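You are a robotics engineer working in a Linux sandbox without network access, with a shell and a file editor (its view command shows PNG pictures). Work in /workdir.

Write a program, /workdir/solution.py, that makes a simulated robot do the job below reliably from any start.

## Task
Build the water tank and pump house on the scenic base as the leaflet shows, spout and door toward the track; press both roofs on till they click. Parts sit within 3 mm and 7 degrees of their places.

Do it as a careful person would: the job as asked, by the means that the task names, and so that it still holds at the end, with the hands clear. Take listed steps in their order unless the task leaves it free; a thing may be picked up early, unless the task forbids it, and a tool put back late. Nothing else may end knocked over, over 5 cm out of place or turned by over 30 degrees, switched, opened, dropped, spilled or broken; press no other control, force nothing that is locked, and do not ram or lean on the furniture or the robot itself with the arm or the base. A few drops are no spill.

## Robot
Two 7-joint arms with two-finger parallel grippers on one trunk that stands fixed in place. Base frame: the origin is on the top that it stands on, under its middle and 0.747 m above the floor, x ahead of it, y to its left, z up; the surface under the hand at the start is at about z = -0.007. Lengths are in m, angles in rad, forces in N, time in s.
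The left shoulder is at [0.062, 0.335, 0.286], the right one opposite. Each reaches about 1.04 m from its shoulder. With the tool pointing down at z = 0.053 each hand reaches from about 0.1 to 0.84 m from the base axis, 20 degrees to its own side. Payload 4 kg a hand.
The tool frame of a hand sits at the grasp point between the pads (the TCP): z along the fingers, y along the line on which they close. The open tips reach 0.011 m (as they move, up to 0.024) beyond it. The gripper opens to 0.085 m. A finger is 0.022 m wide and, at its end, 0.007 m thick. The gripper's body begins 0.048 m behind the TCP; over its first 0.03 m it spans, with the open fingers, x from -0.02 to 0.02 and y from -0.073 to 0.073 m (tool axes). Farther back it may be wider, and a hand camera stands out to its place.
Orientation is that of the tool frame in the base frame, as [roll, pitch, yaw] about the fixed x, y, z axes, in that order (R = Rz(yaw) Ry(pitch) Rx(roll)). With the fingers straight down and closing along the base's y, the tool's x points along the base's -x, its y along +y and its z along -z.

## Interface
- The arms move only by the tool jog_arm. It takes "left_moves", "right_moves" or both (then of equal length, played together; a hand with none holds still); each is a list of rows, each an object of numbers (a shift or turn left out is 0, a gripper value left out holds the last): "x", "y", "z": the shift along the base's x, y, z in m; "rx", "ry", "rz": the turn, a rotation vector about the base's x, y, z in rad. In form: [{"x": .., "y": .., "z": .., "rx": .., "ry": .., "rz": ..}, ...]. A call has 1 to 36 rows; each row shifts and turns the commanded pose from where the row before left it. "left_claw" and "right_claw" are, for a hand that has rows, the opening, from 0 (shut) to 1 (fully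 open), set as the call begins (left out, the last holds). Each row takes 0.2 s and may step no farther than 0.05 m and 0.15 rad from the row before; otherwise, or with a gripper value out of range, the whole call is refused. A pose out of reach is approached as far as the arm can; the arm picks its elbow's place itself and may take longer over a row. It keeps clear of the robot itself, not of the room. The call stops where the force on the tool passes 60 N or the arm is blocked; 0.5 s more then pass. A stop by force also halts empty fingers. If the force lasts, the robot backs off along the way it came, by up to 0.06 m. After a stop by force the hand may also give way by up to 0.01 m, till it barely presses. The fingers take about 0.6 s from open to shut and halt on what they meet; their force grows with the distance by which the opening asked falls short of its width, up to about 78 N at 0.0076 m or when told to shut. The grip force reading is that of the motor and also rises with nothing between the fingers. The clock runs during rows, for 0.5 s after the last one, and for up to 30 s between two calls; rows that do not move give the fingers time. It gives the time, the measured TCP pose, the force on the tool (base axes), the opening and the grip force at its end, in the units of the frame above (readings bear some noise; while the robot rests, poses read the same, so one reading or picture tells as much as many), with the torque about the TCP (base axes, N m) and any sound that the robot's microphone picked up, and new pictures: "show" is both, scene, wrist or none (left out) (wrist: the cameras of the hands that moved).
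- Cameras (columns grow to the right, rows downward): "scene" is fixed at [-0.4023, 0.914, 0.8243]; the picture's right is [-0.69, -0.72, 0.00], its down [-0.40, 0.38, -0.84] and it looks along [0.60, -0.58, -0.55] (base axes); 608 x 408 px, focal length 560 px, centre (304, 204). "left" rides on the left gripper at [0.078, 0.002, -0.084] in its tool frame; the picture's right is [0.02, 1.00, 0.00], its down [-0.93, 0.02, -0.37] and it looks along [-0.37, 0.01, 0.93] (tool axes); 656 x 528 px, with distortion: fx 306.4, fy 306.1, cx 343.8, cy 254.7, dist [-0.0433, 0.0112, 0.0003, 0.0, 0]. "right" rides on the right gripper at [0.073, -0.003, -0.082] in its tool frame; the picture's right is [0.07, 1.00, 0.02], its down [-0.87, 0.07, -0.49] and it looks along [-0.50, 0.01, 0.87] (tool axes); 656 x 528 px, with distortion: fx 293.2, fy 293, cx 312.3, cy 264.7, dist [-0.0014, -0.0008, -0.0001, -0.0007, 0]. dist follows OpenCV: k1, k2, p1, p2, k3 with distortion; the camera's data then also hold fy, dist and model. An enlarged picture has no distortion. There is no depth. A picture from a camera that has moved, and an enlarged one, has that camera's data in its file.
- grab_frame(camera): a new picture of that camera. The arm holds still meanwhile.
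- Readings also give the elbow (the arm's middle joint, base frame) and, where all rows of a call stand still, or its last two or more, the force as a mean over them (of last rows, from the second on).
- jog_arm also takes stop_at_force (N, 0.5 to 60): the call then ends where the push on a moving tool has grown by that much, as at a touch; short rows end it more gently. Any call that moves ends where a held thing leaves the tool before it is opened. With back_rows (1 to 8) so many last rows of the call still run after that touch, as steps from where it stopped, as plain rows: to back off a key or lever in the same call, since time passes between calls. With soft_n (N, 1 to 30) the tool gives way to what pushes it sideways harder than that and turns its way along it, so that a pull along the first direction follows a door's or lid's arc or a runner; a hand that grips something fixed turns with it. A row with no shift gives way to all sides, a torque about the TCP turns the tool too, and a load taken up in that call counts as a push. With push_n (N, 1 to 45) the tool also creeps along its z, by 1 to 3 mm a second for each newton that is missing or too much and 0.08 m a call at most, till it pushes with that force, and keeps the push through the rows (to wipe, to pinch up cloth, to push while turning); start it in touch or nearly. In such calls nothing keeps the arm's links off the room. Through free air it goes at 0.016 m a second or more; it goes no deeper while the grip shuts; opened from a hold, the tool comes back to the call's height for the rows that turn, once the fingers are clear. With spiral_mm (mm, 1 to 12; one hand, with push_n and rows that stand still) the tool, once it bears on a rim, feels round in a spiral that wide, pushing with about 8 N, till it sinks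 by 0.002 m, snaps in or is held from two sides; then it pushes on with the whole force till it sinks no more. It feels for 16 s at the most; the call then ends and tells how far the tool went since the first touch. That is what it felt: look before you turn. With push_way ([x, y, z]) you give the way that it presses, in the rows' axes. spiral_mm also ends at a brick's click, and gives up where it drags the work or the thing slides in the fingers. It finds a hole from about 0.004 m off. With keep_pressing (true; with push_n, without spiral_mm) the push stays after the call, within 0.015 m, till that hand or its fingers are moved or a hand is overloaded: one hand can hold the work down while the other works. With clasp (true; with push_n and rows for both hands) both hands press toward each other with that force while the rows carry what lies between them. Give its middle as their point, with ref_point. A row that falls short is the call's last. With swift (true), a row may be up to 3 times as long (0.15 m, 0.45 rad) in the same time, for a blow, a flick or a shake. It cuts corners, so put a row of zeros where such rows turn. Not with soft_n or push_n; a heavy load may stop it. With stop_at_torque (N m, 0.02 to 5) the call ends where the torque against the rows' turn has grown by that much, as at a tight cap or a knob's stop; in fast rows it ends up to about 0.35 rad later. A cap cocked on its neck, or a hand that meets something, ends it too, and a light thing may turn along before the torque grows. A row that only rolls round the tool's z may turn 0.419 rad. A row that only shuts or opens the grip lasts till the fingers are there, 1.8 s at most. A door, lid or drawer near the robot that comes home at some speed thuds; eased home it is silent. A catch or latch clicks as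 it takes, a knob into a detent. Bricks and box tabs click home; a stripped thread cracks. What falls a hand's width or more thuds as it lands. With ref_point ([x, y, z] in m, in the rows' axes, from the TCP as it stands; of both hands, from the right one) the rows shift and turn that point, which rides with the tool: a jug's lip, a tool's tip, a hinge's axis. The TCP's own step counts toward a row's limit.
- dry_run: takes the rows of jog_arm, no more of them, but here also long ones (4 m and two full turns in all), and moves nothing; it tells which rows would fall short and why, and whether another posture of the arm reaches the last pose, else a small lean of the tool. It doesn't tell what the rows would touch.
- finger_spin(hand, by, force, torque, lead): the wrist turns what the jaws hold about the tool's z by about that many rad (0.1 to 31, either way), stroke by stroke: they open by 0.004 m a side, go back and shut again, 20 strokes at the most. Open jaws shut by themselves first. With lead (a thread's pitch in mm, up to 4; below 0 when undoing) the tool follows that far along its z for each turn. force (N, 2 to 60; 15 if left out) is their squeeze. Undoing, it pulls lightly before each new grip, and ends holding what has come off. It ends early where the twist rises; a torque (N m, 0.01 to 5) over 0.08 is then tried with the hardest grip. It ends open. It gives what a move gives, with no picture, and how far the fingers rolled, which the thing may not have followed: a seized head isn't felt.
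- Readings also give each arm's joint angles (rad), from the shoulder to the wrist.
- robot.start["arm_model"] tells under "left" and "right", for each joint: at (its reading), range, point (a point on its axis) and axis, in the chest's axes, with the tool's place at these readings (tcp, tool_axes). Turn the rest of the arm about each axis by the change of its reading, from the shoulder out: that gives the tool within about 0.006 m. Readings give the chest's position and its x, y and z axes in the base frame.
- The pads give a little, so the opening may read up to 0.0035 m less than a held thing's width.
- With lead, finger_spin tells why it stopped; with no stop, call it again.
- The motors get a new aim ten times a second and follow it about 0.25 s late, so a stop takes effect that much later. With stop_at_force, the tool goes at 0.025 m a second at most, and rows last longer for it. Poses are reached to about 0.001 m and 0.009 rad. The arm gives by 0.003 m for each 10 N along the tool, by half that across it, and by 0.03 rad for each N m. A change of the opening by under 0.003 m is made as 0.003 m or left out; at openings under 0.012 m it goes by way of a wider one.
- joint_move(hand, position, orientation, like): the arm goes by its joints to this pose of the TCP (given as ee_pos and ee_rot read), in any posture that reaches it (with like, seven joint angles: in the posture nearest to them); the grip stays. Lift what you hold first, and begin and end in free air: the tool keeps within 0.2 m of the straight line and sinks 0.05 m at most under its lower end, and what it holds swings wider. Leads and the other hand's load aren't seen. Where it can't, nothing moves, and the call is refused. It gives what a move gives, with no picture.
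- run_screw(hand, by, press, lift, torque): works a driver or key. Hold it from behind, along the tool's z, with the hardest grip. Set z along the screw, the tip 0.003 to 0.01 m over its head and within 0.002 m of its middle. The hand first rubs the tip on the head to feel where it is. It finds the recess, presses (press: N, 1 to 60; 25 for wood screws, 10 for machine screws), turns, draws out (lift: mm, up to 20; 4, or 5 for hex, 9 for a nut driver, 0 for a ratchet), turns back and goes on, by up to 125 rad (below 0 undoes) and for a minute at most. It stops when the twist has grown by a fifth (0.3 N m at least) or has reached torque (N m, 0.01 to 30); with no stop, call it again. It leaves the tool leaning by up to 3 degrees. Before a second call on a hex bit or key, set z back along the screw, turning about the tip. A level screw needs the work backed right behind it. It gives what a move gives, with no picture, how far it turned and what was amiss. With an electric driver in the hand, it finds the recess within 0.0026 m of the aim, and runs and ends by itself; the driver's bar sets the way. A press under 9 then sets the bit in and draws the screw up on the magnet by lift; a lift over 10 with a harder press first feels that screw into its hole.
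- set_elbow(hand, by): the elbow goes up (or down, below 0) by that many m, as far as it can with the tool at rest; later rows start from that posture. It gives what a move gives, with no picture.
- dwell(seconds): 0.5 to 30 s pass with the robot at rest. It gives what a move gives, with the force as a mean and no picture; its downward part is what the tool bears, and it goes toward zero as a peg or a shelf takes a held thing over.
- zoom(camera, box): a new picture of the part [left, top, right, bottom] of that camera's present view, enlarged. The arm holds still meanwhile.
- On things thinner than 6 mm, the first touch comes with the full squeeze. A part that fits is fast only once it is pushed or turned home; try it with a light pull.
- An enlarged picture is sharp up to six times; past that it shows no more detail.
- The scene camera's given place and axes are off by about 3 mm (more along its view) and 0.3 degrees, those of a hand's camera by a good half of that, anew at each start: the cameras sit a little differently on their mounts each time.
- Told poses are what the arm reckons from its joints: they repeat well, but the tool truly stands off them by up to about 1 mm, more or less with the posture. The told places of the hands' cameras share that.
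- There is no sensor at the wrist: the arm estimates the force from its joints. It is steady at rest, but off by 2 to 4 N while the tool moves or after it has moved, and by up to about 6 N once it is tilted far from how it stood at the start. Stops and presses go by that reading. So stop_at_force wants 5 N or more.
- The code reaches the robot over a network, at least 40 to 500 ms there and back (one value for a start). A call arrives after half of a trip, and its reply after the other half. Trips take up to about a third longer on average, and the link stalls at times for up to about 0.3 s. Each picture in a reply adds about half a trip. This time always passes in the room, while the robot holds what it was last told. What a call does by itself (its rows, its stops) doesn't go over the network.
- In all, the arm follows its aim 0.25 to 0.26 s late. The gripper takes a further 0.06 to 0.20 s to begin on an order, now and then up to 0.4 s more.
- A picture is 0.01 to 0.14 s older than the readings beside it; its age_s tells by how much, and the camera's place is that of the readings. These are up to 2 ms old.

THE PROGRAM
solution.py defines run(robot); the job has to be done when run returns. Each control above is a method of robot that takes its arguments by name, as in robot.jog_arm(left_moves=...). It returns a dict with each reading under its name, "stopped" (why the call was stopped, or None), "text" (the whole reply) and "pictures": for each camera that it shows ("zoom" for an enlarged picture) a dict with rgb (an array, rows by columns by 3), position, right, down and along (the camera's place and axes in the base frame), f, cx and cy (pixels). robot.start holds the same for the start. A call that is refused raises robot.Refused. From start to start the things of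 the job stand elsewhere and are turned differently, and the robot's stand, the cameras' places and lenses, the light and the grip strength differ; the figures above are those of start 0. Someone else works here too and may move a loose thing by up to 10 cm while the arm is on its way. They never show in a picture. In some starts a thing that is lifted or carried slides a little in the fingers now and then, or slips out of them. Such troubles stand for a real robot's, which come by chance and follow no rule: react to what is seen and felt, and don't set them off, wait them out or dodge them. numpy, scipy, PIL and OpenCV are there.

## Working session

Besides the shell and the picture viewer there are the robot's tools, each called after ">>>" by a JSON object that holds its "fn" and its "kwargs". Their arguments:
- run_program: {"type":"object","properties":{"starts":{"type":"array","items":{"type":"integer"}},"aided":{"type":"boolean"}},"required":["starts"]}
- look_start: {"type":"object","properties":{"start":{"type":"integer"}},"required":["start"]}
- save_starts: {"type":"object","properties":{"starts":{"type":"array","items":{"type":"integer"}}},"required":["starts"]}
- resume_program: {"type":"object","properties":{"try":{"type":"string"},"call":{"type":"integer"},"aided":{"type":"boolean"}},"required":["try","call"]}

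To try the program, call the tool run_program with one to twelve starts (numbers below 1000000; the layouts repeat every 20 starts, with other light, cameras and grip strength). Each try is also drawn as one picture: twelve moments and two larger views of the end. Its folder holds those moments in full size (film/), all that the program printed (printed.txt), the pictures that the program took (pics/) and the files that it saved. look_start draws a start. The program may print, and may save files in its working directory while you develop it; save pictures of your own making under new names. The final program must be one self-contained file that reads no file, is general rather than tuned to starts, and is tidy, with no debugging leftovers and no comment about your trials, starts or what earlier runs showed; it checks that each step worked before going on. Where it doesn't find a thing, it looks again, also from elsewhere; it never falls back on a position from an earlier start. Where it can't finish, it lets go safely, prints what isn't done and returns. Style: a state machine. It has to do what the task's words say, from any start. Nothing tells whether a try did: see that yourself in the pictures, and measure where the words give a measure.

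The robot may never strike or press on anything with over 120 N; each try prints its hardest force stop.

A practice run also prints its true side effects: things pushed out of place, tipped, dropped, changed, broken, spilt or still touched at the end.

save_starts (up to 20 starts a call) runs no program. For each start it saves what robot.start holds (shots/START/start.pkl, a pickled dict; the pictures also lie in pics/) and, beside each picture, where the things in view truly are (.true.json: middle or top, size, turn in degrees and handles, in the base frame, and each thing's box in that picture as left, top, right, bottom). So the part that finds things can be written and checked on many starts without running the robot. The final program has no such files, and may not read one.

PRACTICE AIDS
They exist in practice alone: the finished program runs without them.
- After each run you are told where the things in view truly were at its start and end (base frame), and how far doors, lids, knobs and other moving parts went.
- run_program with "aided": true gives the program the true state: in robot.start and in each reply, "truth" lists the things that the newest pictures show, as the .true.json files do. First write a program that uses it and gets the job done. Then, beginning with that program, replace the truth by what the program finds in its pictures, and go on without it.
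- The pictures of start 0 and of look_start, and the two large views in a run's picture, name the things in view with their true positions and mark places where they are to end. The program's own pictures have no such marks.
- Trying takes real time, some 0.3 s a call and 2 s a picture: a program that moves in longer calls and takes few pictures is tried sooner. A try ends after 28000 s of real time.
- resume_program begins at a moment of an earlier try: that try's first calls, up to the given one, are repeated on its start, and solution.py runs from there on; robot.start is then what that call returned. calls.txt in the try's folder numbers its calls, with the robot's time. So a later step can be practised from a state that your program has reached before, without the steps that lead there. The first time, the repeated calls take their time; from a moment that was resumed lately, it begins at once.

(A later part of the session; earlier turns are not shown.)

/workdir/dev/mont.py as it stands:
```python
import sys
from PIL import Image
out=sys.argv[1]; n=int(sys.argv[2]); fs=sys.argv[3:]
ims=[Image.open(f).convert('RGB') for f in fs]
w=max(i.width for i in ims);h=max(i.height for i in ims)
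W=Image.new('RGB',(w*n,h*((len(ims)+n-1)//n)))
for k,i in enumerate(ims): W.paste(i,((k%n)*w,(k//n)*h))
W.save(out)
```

View /workdir/pics/m.png

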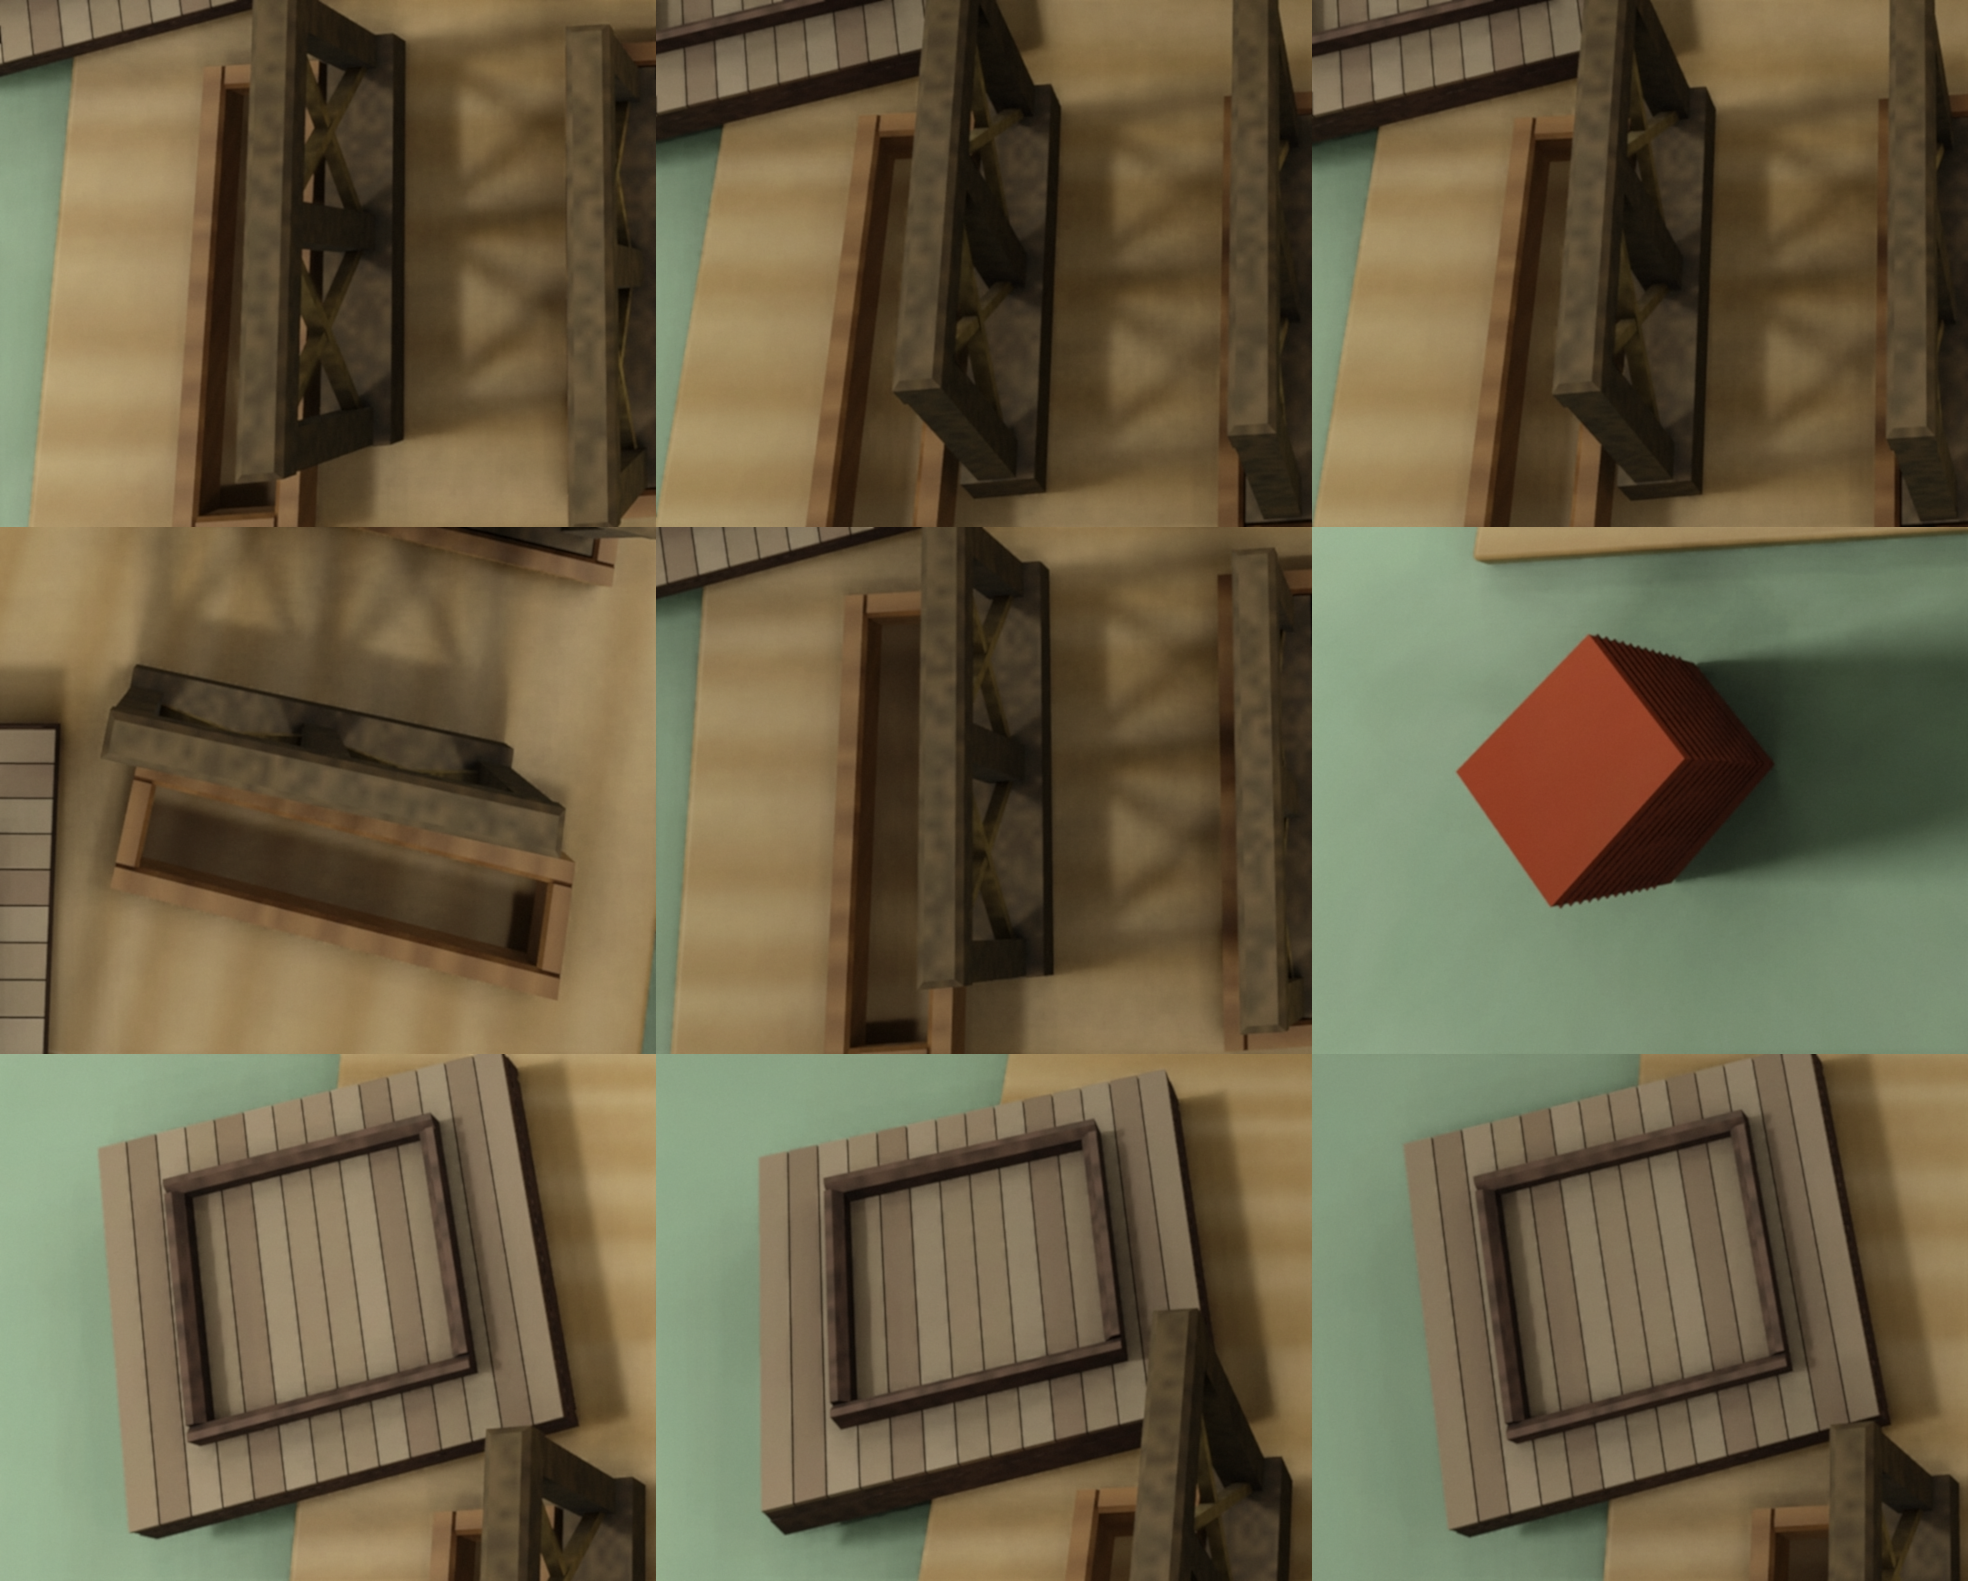

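View /workdir/pics/m2.png

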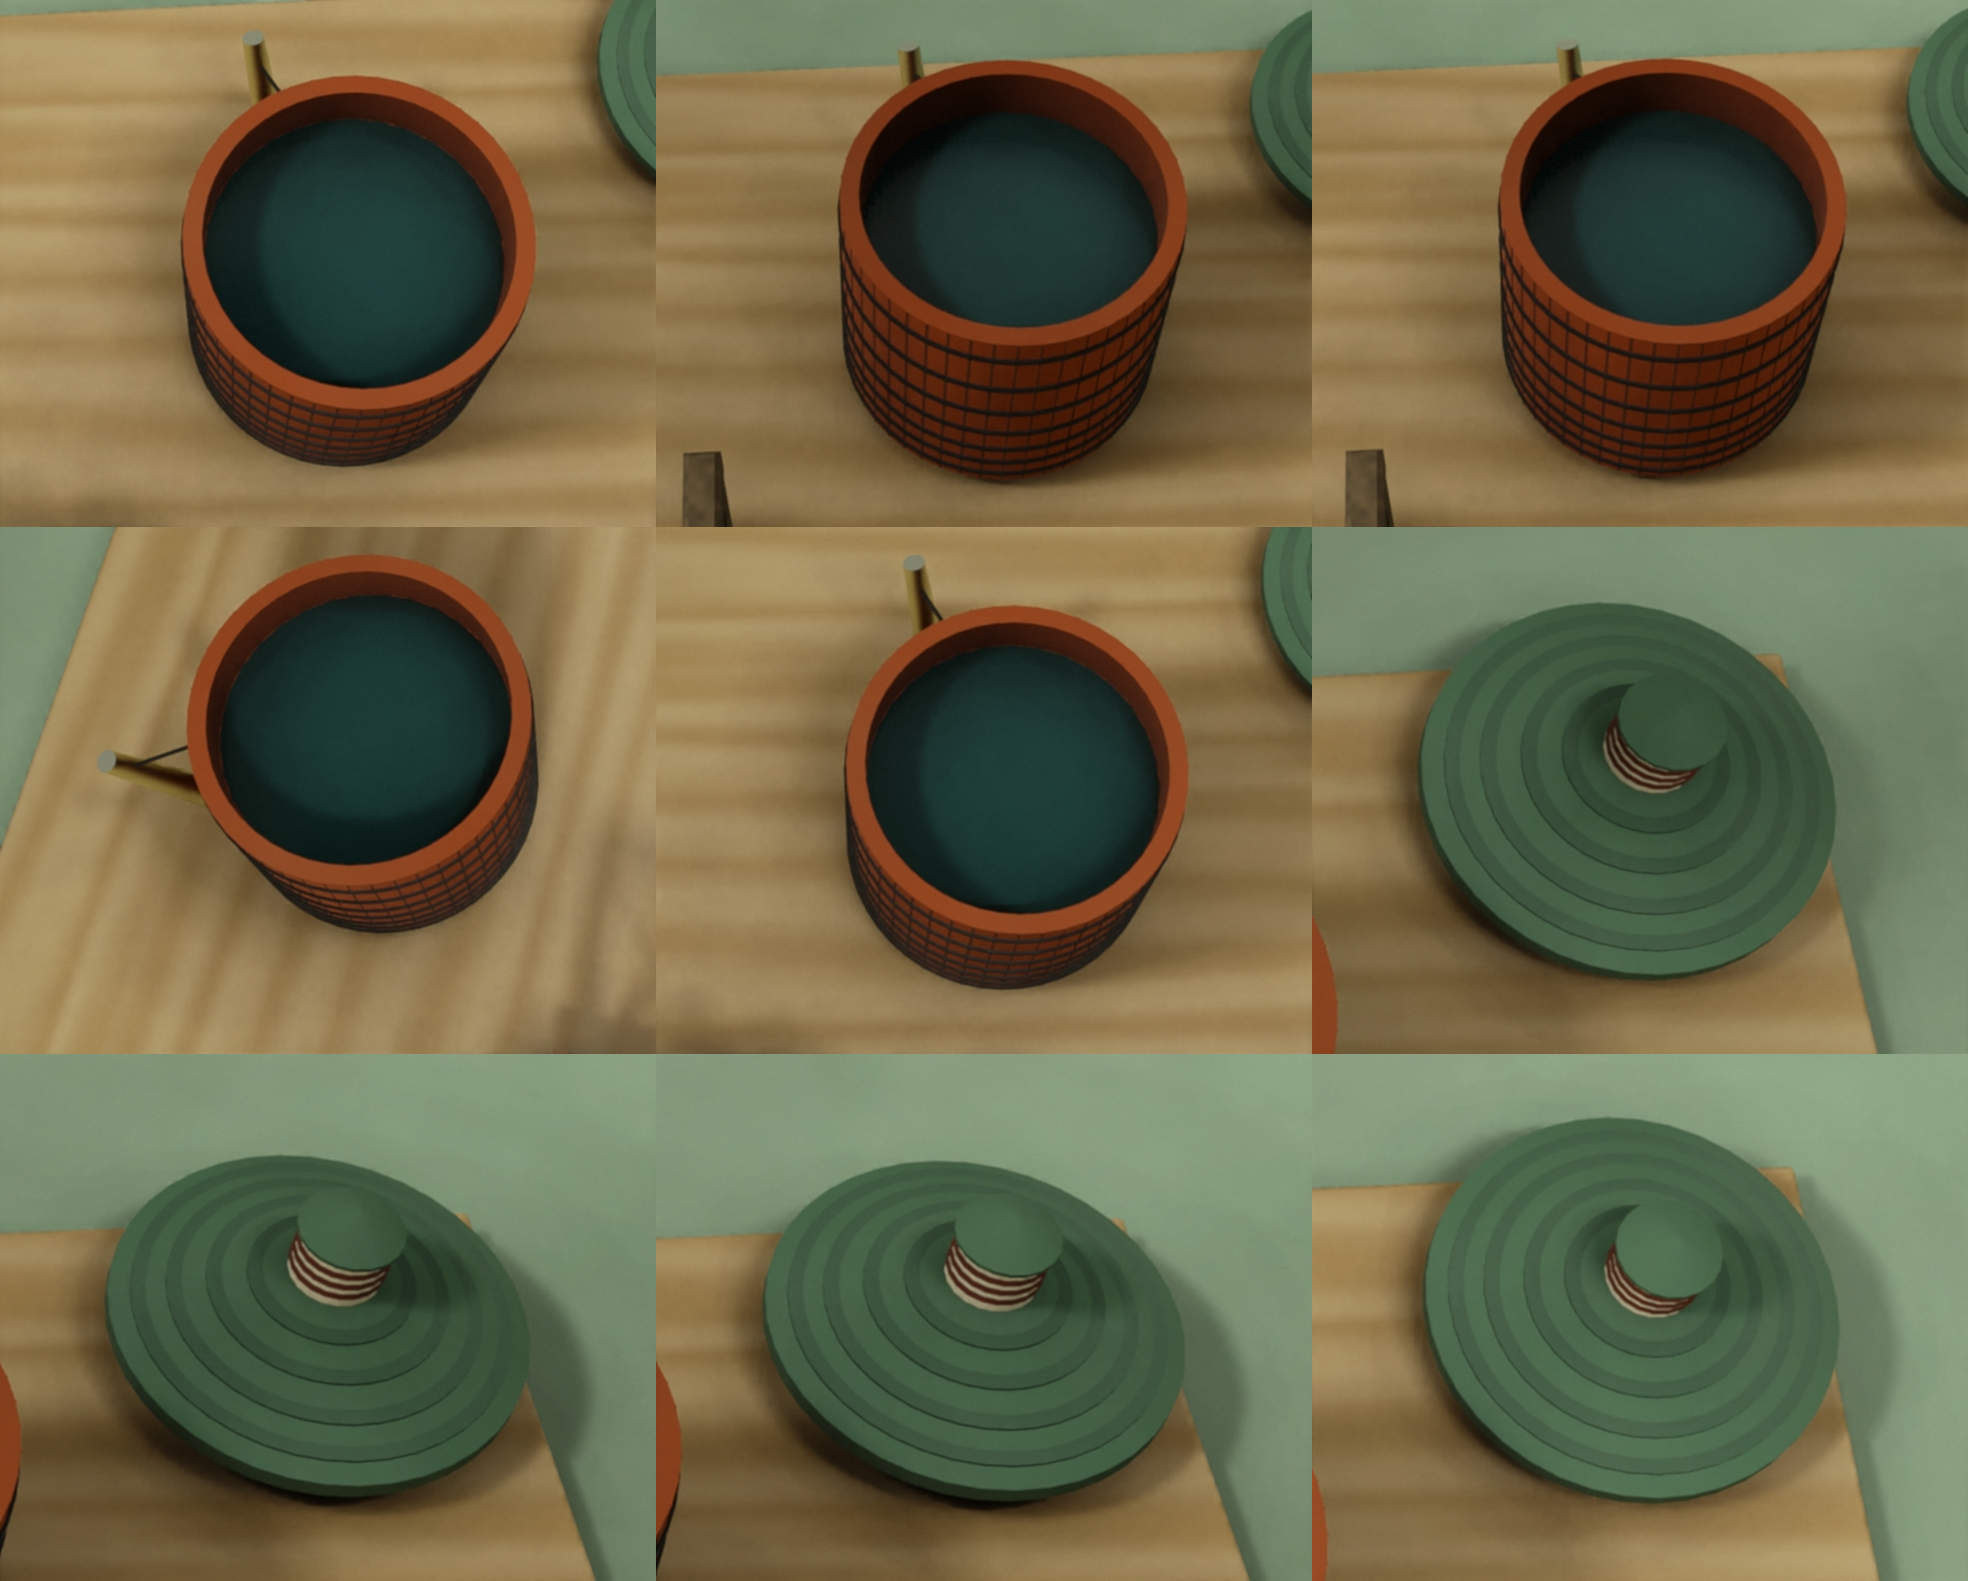

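```bash
cd /workdir; R=runs/004_start0; python3 dev/mont.py pics/m.png 3 $R/r0_{0,1,6}.png $R/r1_{1,6}.png $R/r2_{1,6}.png $R/r3_{0,6}.png;  python3 dev/mont.py pics/m2.png 3 $R/r4_{0,6}.png $R/r5_{0,6}.png $R/l5_{1,3}.png $R/house{2,4}.png $R/tower2.png; grep blocked $R/printed.txt
```

```text
go right [ 0.3  -0.35  0.3 ] err [-0.1  7.4 -5.8] [-0.0262 -0.0274 -0.0459] stopped in row 11 (right hand): the arm was blocked (upper arm on something outside); the commanded pose is now the measured one [2.6, -0.6, 2.6] [1.499, -0.517, 0.965, 2.07, 0.463, 1.396, 2.414]
```

View /workdir/pics/m.png

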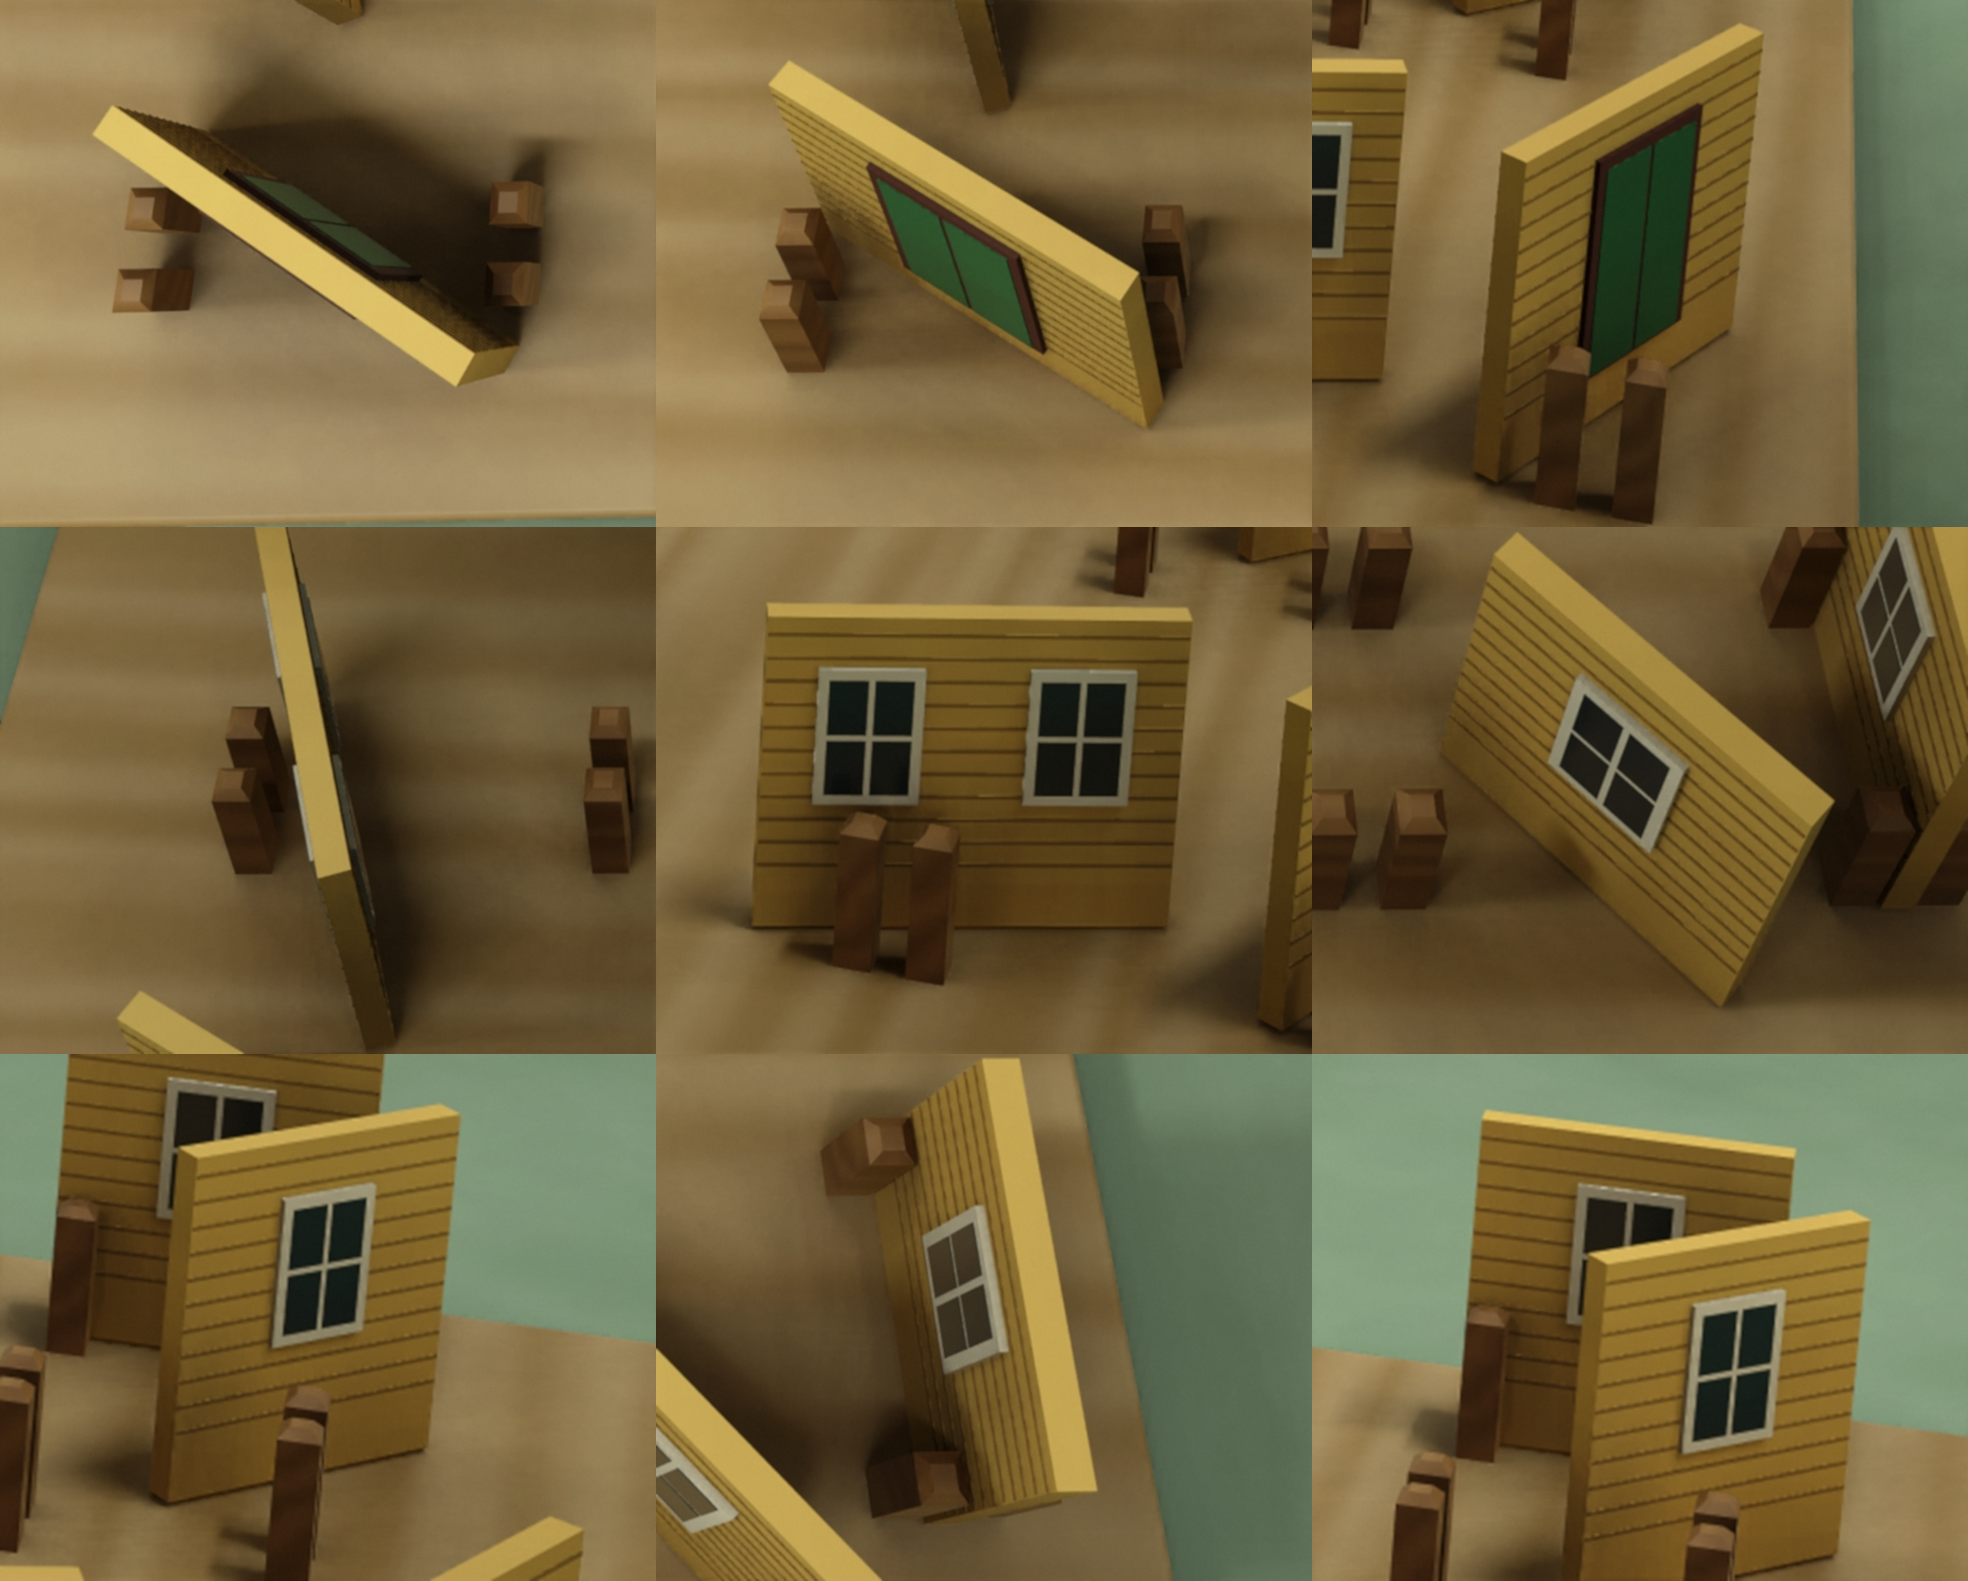

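View /workdir/pics/m2.png

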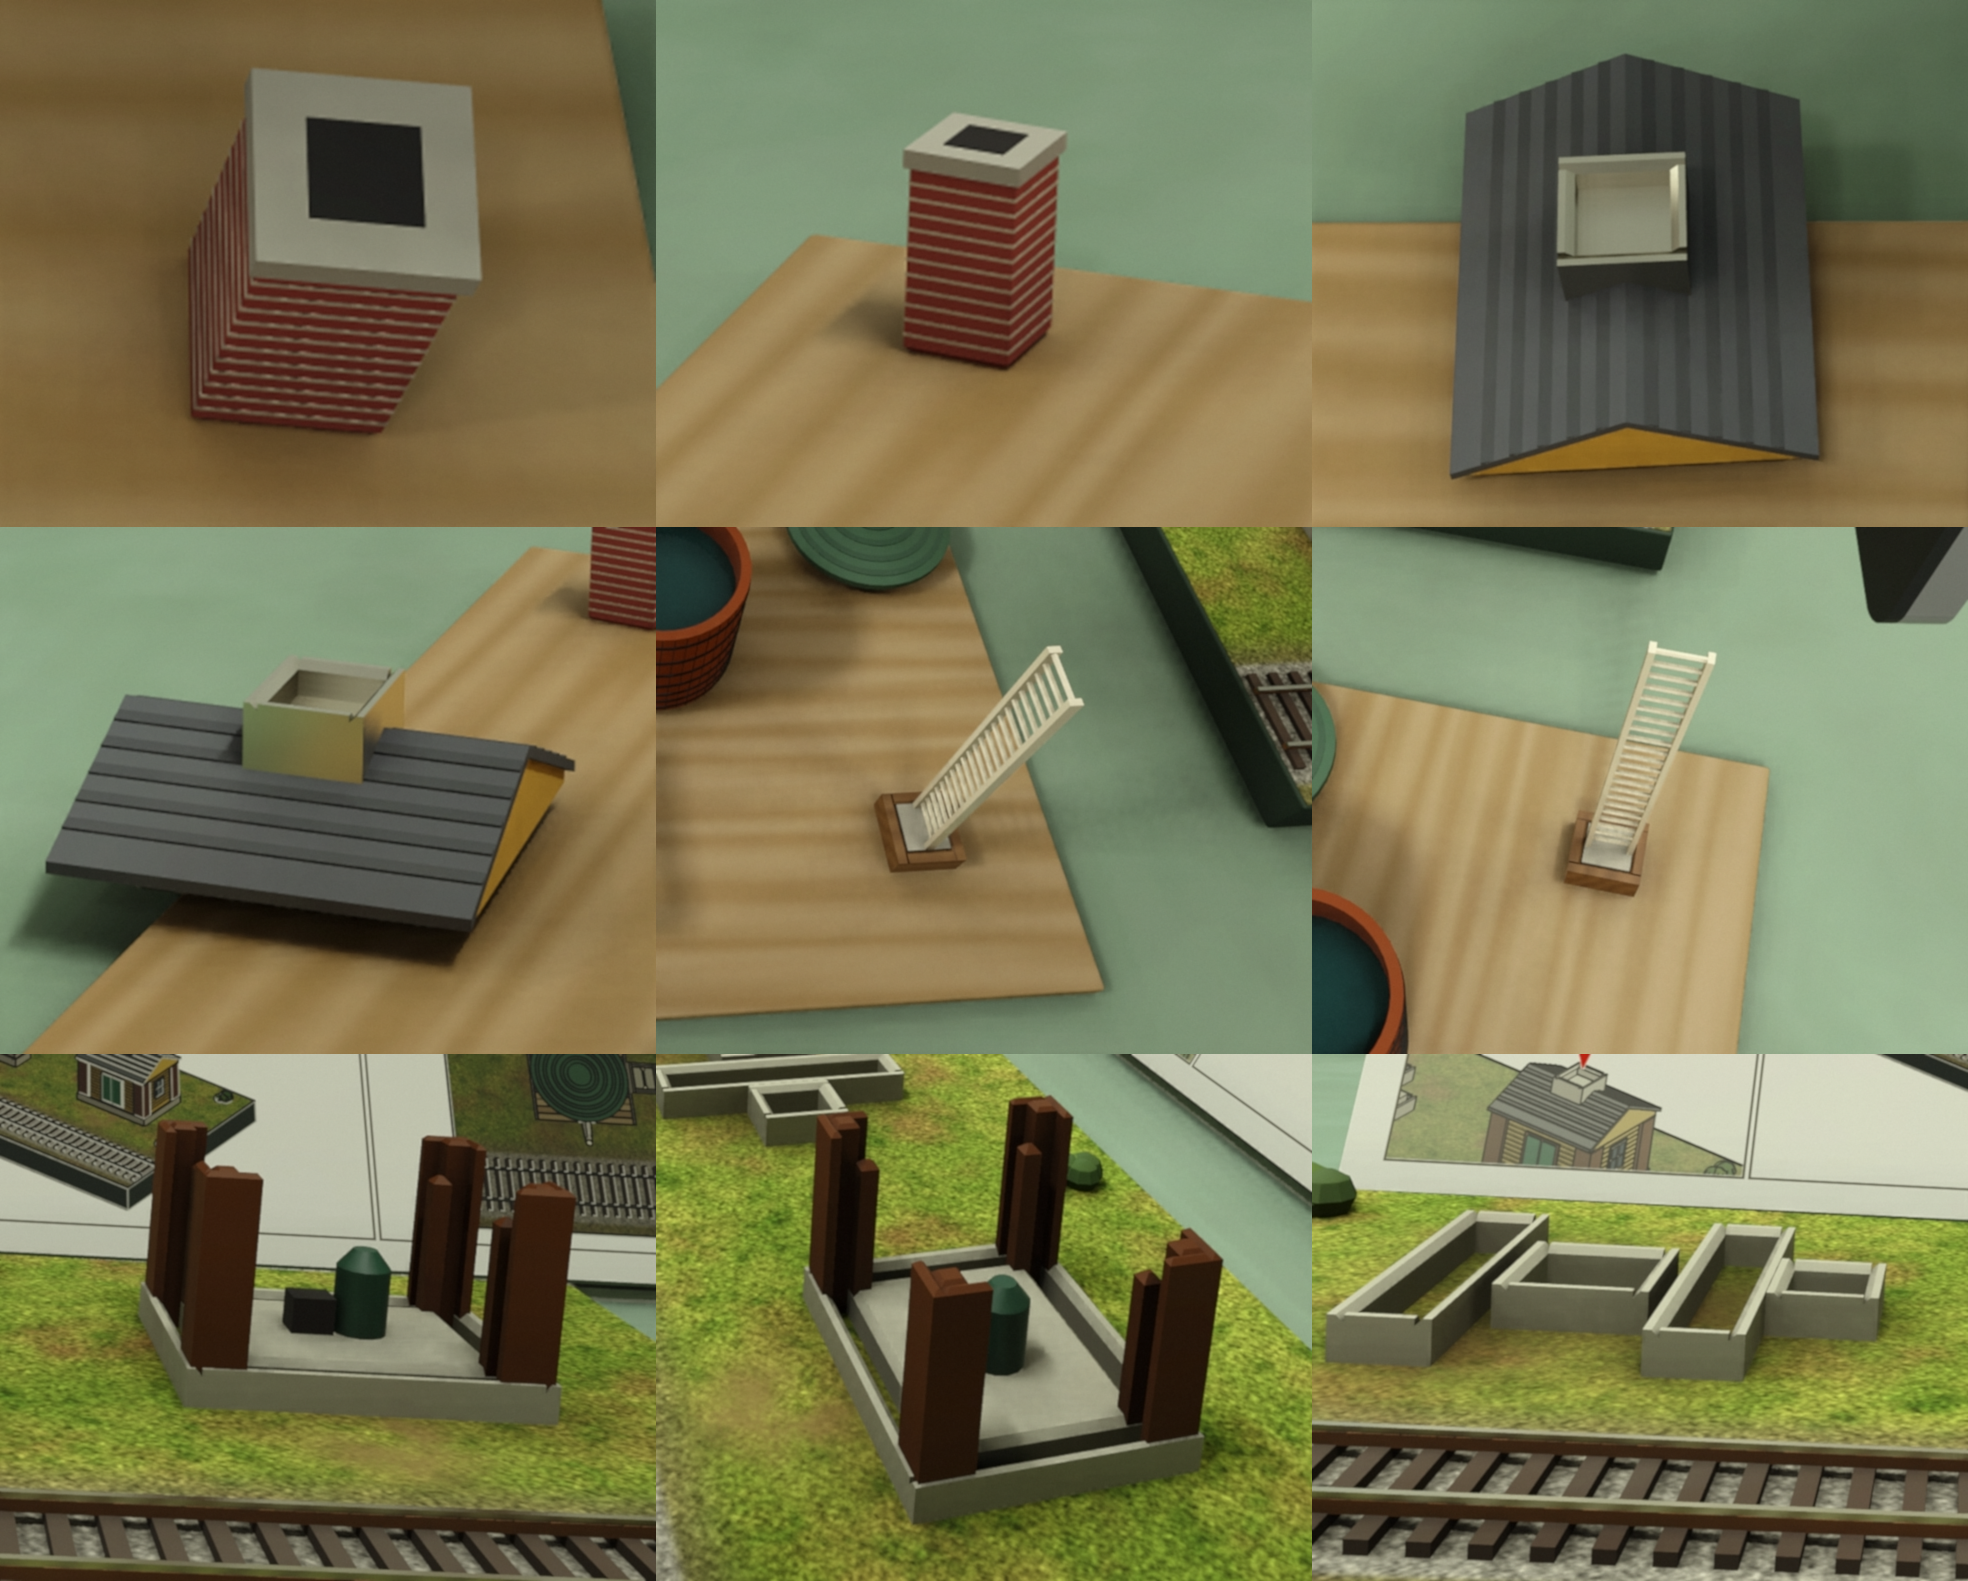

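View /workdir/runs/004_start0/film.png

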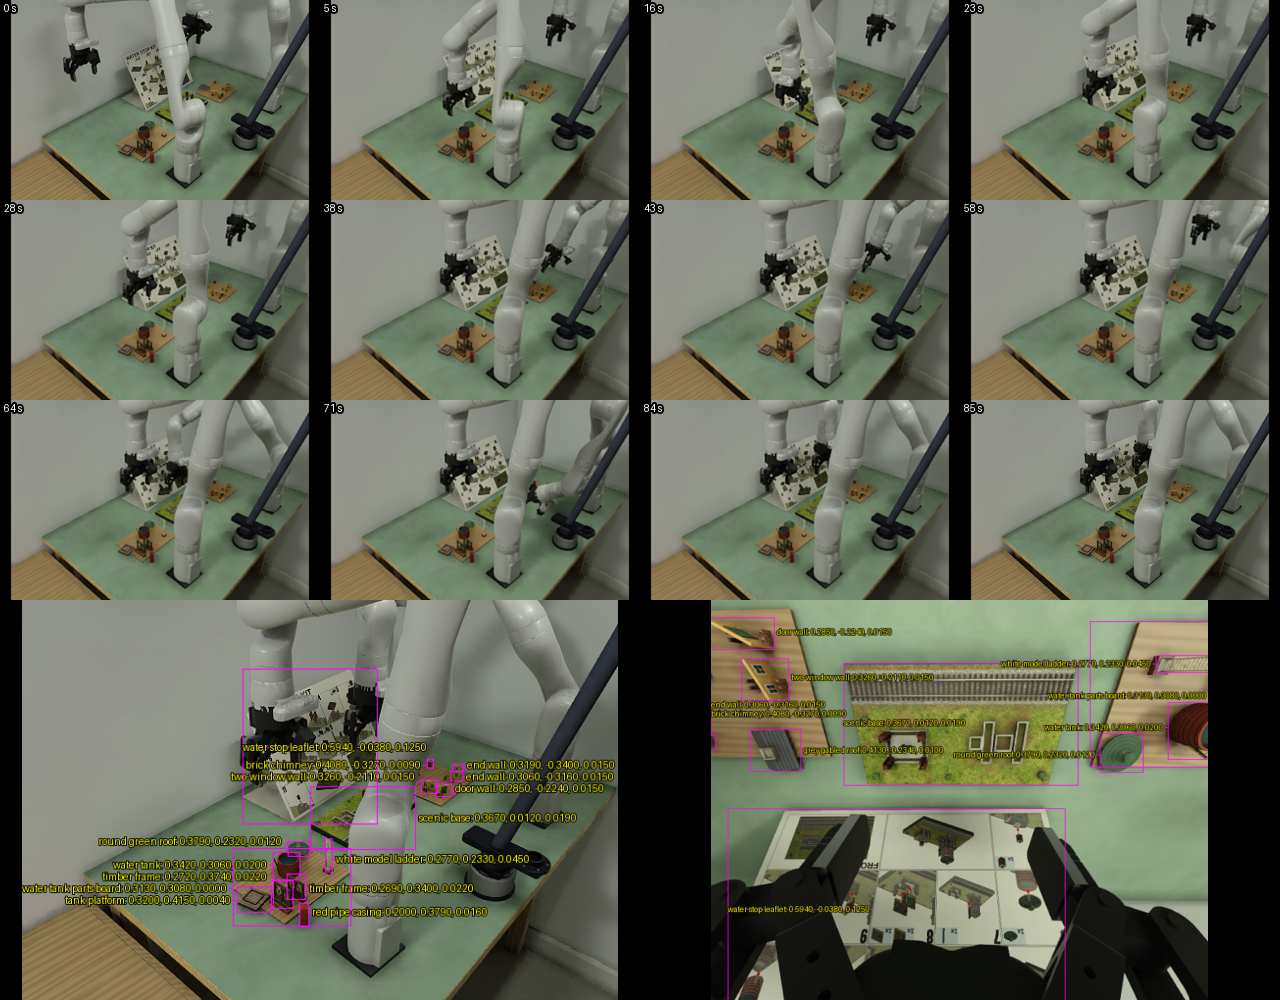

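```bash
cd /workdir
python3 - <<'E'
import pickle, numpy as np
from scipy.spatial.transform import Rotation as Ro
np.set_printoptions(precision=4,suppress=True,linewidth=200)
for s in (0,7):
  d=pickle.load(open(f'shots/{s}/start.pkl','rb'))
  print(d['chest position'],d['chest axes'])
  for h in ('left','right'):
    m=d['arm_model'][h]
    T=np.eye(4); P=[];A=[]
    for p,a,q in zip(m['point'],m['axis'],m['at']):
        p=np.array(p);a=np.array(a);a/=np.linalg.norm(a)
        P.append(T[:3,:3]@p+T[:3,3]);A.append(T[:3,:3]@a)
        E=np.eye(4);E[:3,:3]=Ro.from_rotvec(-q*a).as_matrix();E[:3,3]=p-E[:3,:3]@p
        T=T@E
    print(h);print(np.c_[P,A]); print(T[:3,:3]@m['tcp']+T[:3,3],(T[:3,:3]@np.array(m['tool_axes']).T).round(3).tolist())
E
python3 - <<'E'
from PIL import Image
W=Image.new('RGB',(400*5,268*4))
for s in range(20):
    im=Image.open(f'/workdir/shots/{s}/pics/000_scene.png').resize((400,268))
    W.paste(im,((s%5)*400,(s//5)*268))
W.save('/workdir/pics/m.png')
E
```

```text
[0.0001, -0.0, 0.2859] [[1.0, 0.0002, 0.0], [-0.0002, 1.0, 0.0], [0.0, 0.0, 1.0]]
left
[[ 0.06    0.33   -0.1283  0.      0.     -1.    ]
 [ 0.06    0.3354  0.      0.      1.      0.    ]
 [ 0.06    0.3418  0.2104 -0.     -0.      1.    ]
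 [ 0.0599  0.3354  0.4208  0.      1.      0.    ]
 [ 0.0599  0.329   0.6293  0.      0.      1.    ]
 [ 0.0599  0.3289  0.7352  0.0001  1.     -0.    ]
 [ 0.0599  0.3287  0.9027 -0.     -0.      1.    ]]
[0.06   0.3287 1.0447] [[-1.0, -0.0, -0.0], [0.0, -1.0, -0.0], [-0.0, -0.0, 1.0]]
right
[[ 0.06   -0.33   -0.1283  0.      0.      1.    ]
 [ 0.06   -0.3354  0.     -0.      1.      0.    ]
 [ 0.06   -0.3417  0.2104 -0.     -0.     -1.    ]
 [ 0.06   -0.3354  0.4208 -0.      1.      0.    ]
 [ 0.06   -0.329   0.6293 -0.0001  0.0001 -1.    ]
 [ 0.06   -0.3289  0.7352 -0.      1.      0.0001]
 [ 0.06   -0.3287  0.9026 -0.0001  0.0001 -1.    ]]
[ 0.06   -0.3288  1.0447] [[-1.0, -0.0, 0.0], [0.0, -1.0, -0.0], [0.0, -0.0, 1.0]]
[0.0, 0.0, 0.2856] [[1.0, 0.0003, 0.0], [-0.0003, 1.0, 0.0], [0.0, 0.0, 1.0]]
left
[[ 0.06    0.33   -0.1283  0.      0.     -1.    ]
 [ 0.06    0.3354  0.     -0.      1.      0.    ]
 [ 0.0599  0.3418  0.2104 -0.     -0.      1.    ]
 [ 0.0599  0.3354  0.4208 -0.0001  1.     -0.    ]
 [ 0.0599  0.329   0.6292  0.     -0.      1.    ]
 [ 0.0599  0.3288  0.7352  0.      1.      0.    ]
 [ 0.0599  0.3287  0.9027 -0.     -0.      1.    ]]
[0.0599 0.3287 1.0447] [[-1.0, -0.0, -0.0], [-0.0, -1.0, -0.0], [-0.0, -0.0, 1.0]]
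right
[[ 0.06   -0.33   -0.1283  0.      0.      1.    ]
 [ 0.06   -0.3353  0.     -0.0001  1.      0.    ]
 [ 0.06   -0.3418  0.2104  0.      0.     -1.    ]
 [ 0.06   -0.3354  0.4208 -0.0001  1.      0.    ]
 [ 0.06   -0.3291  0.6293  0.      0.     -1.    ]
 [ 0.06   -0.3288  0.7352 -0.0002  1.     -0.    ]
 [ 0.0601 -0.3287  0.9026 -0.      0.     -1.    ]]
[ 0.06   -0.3287  1.0447] [[-1.0, 0.0, 0.0], [-0.0, -1.0, -0.0], [0.0, -0.0, 1.0]]
```

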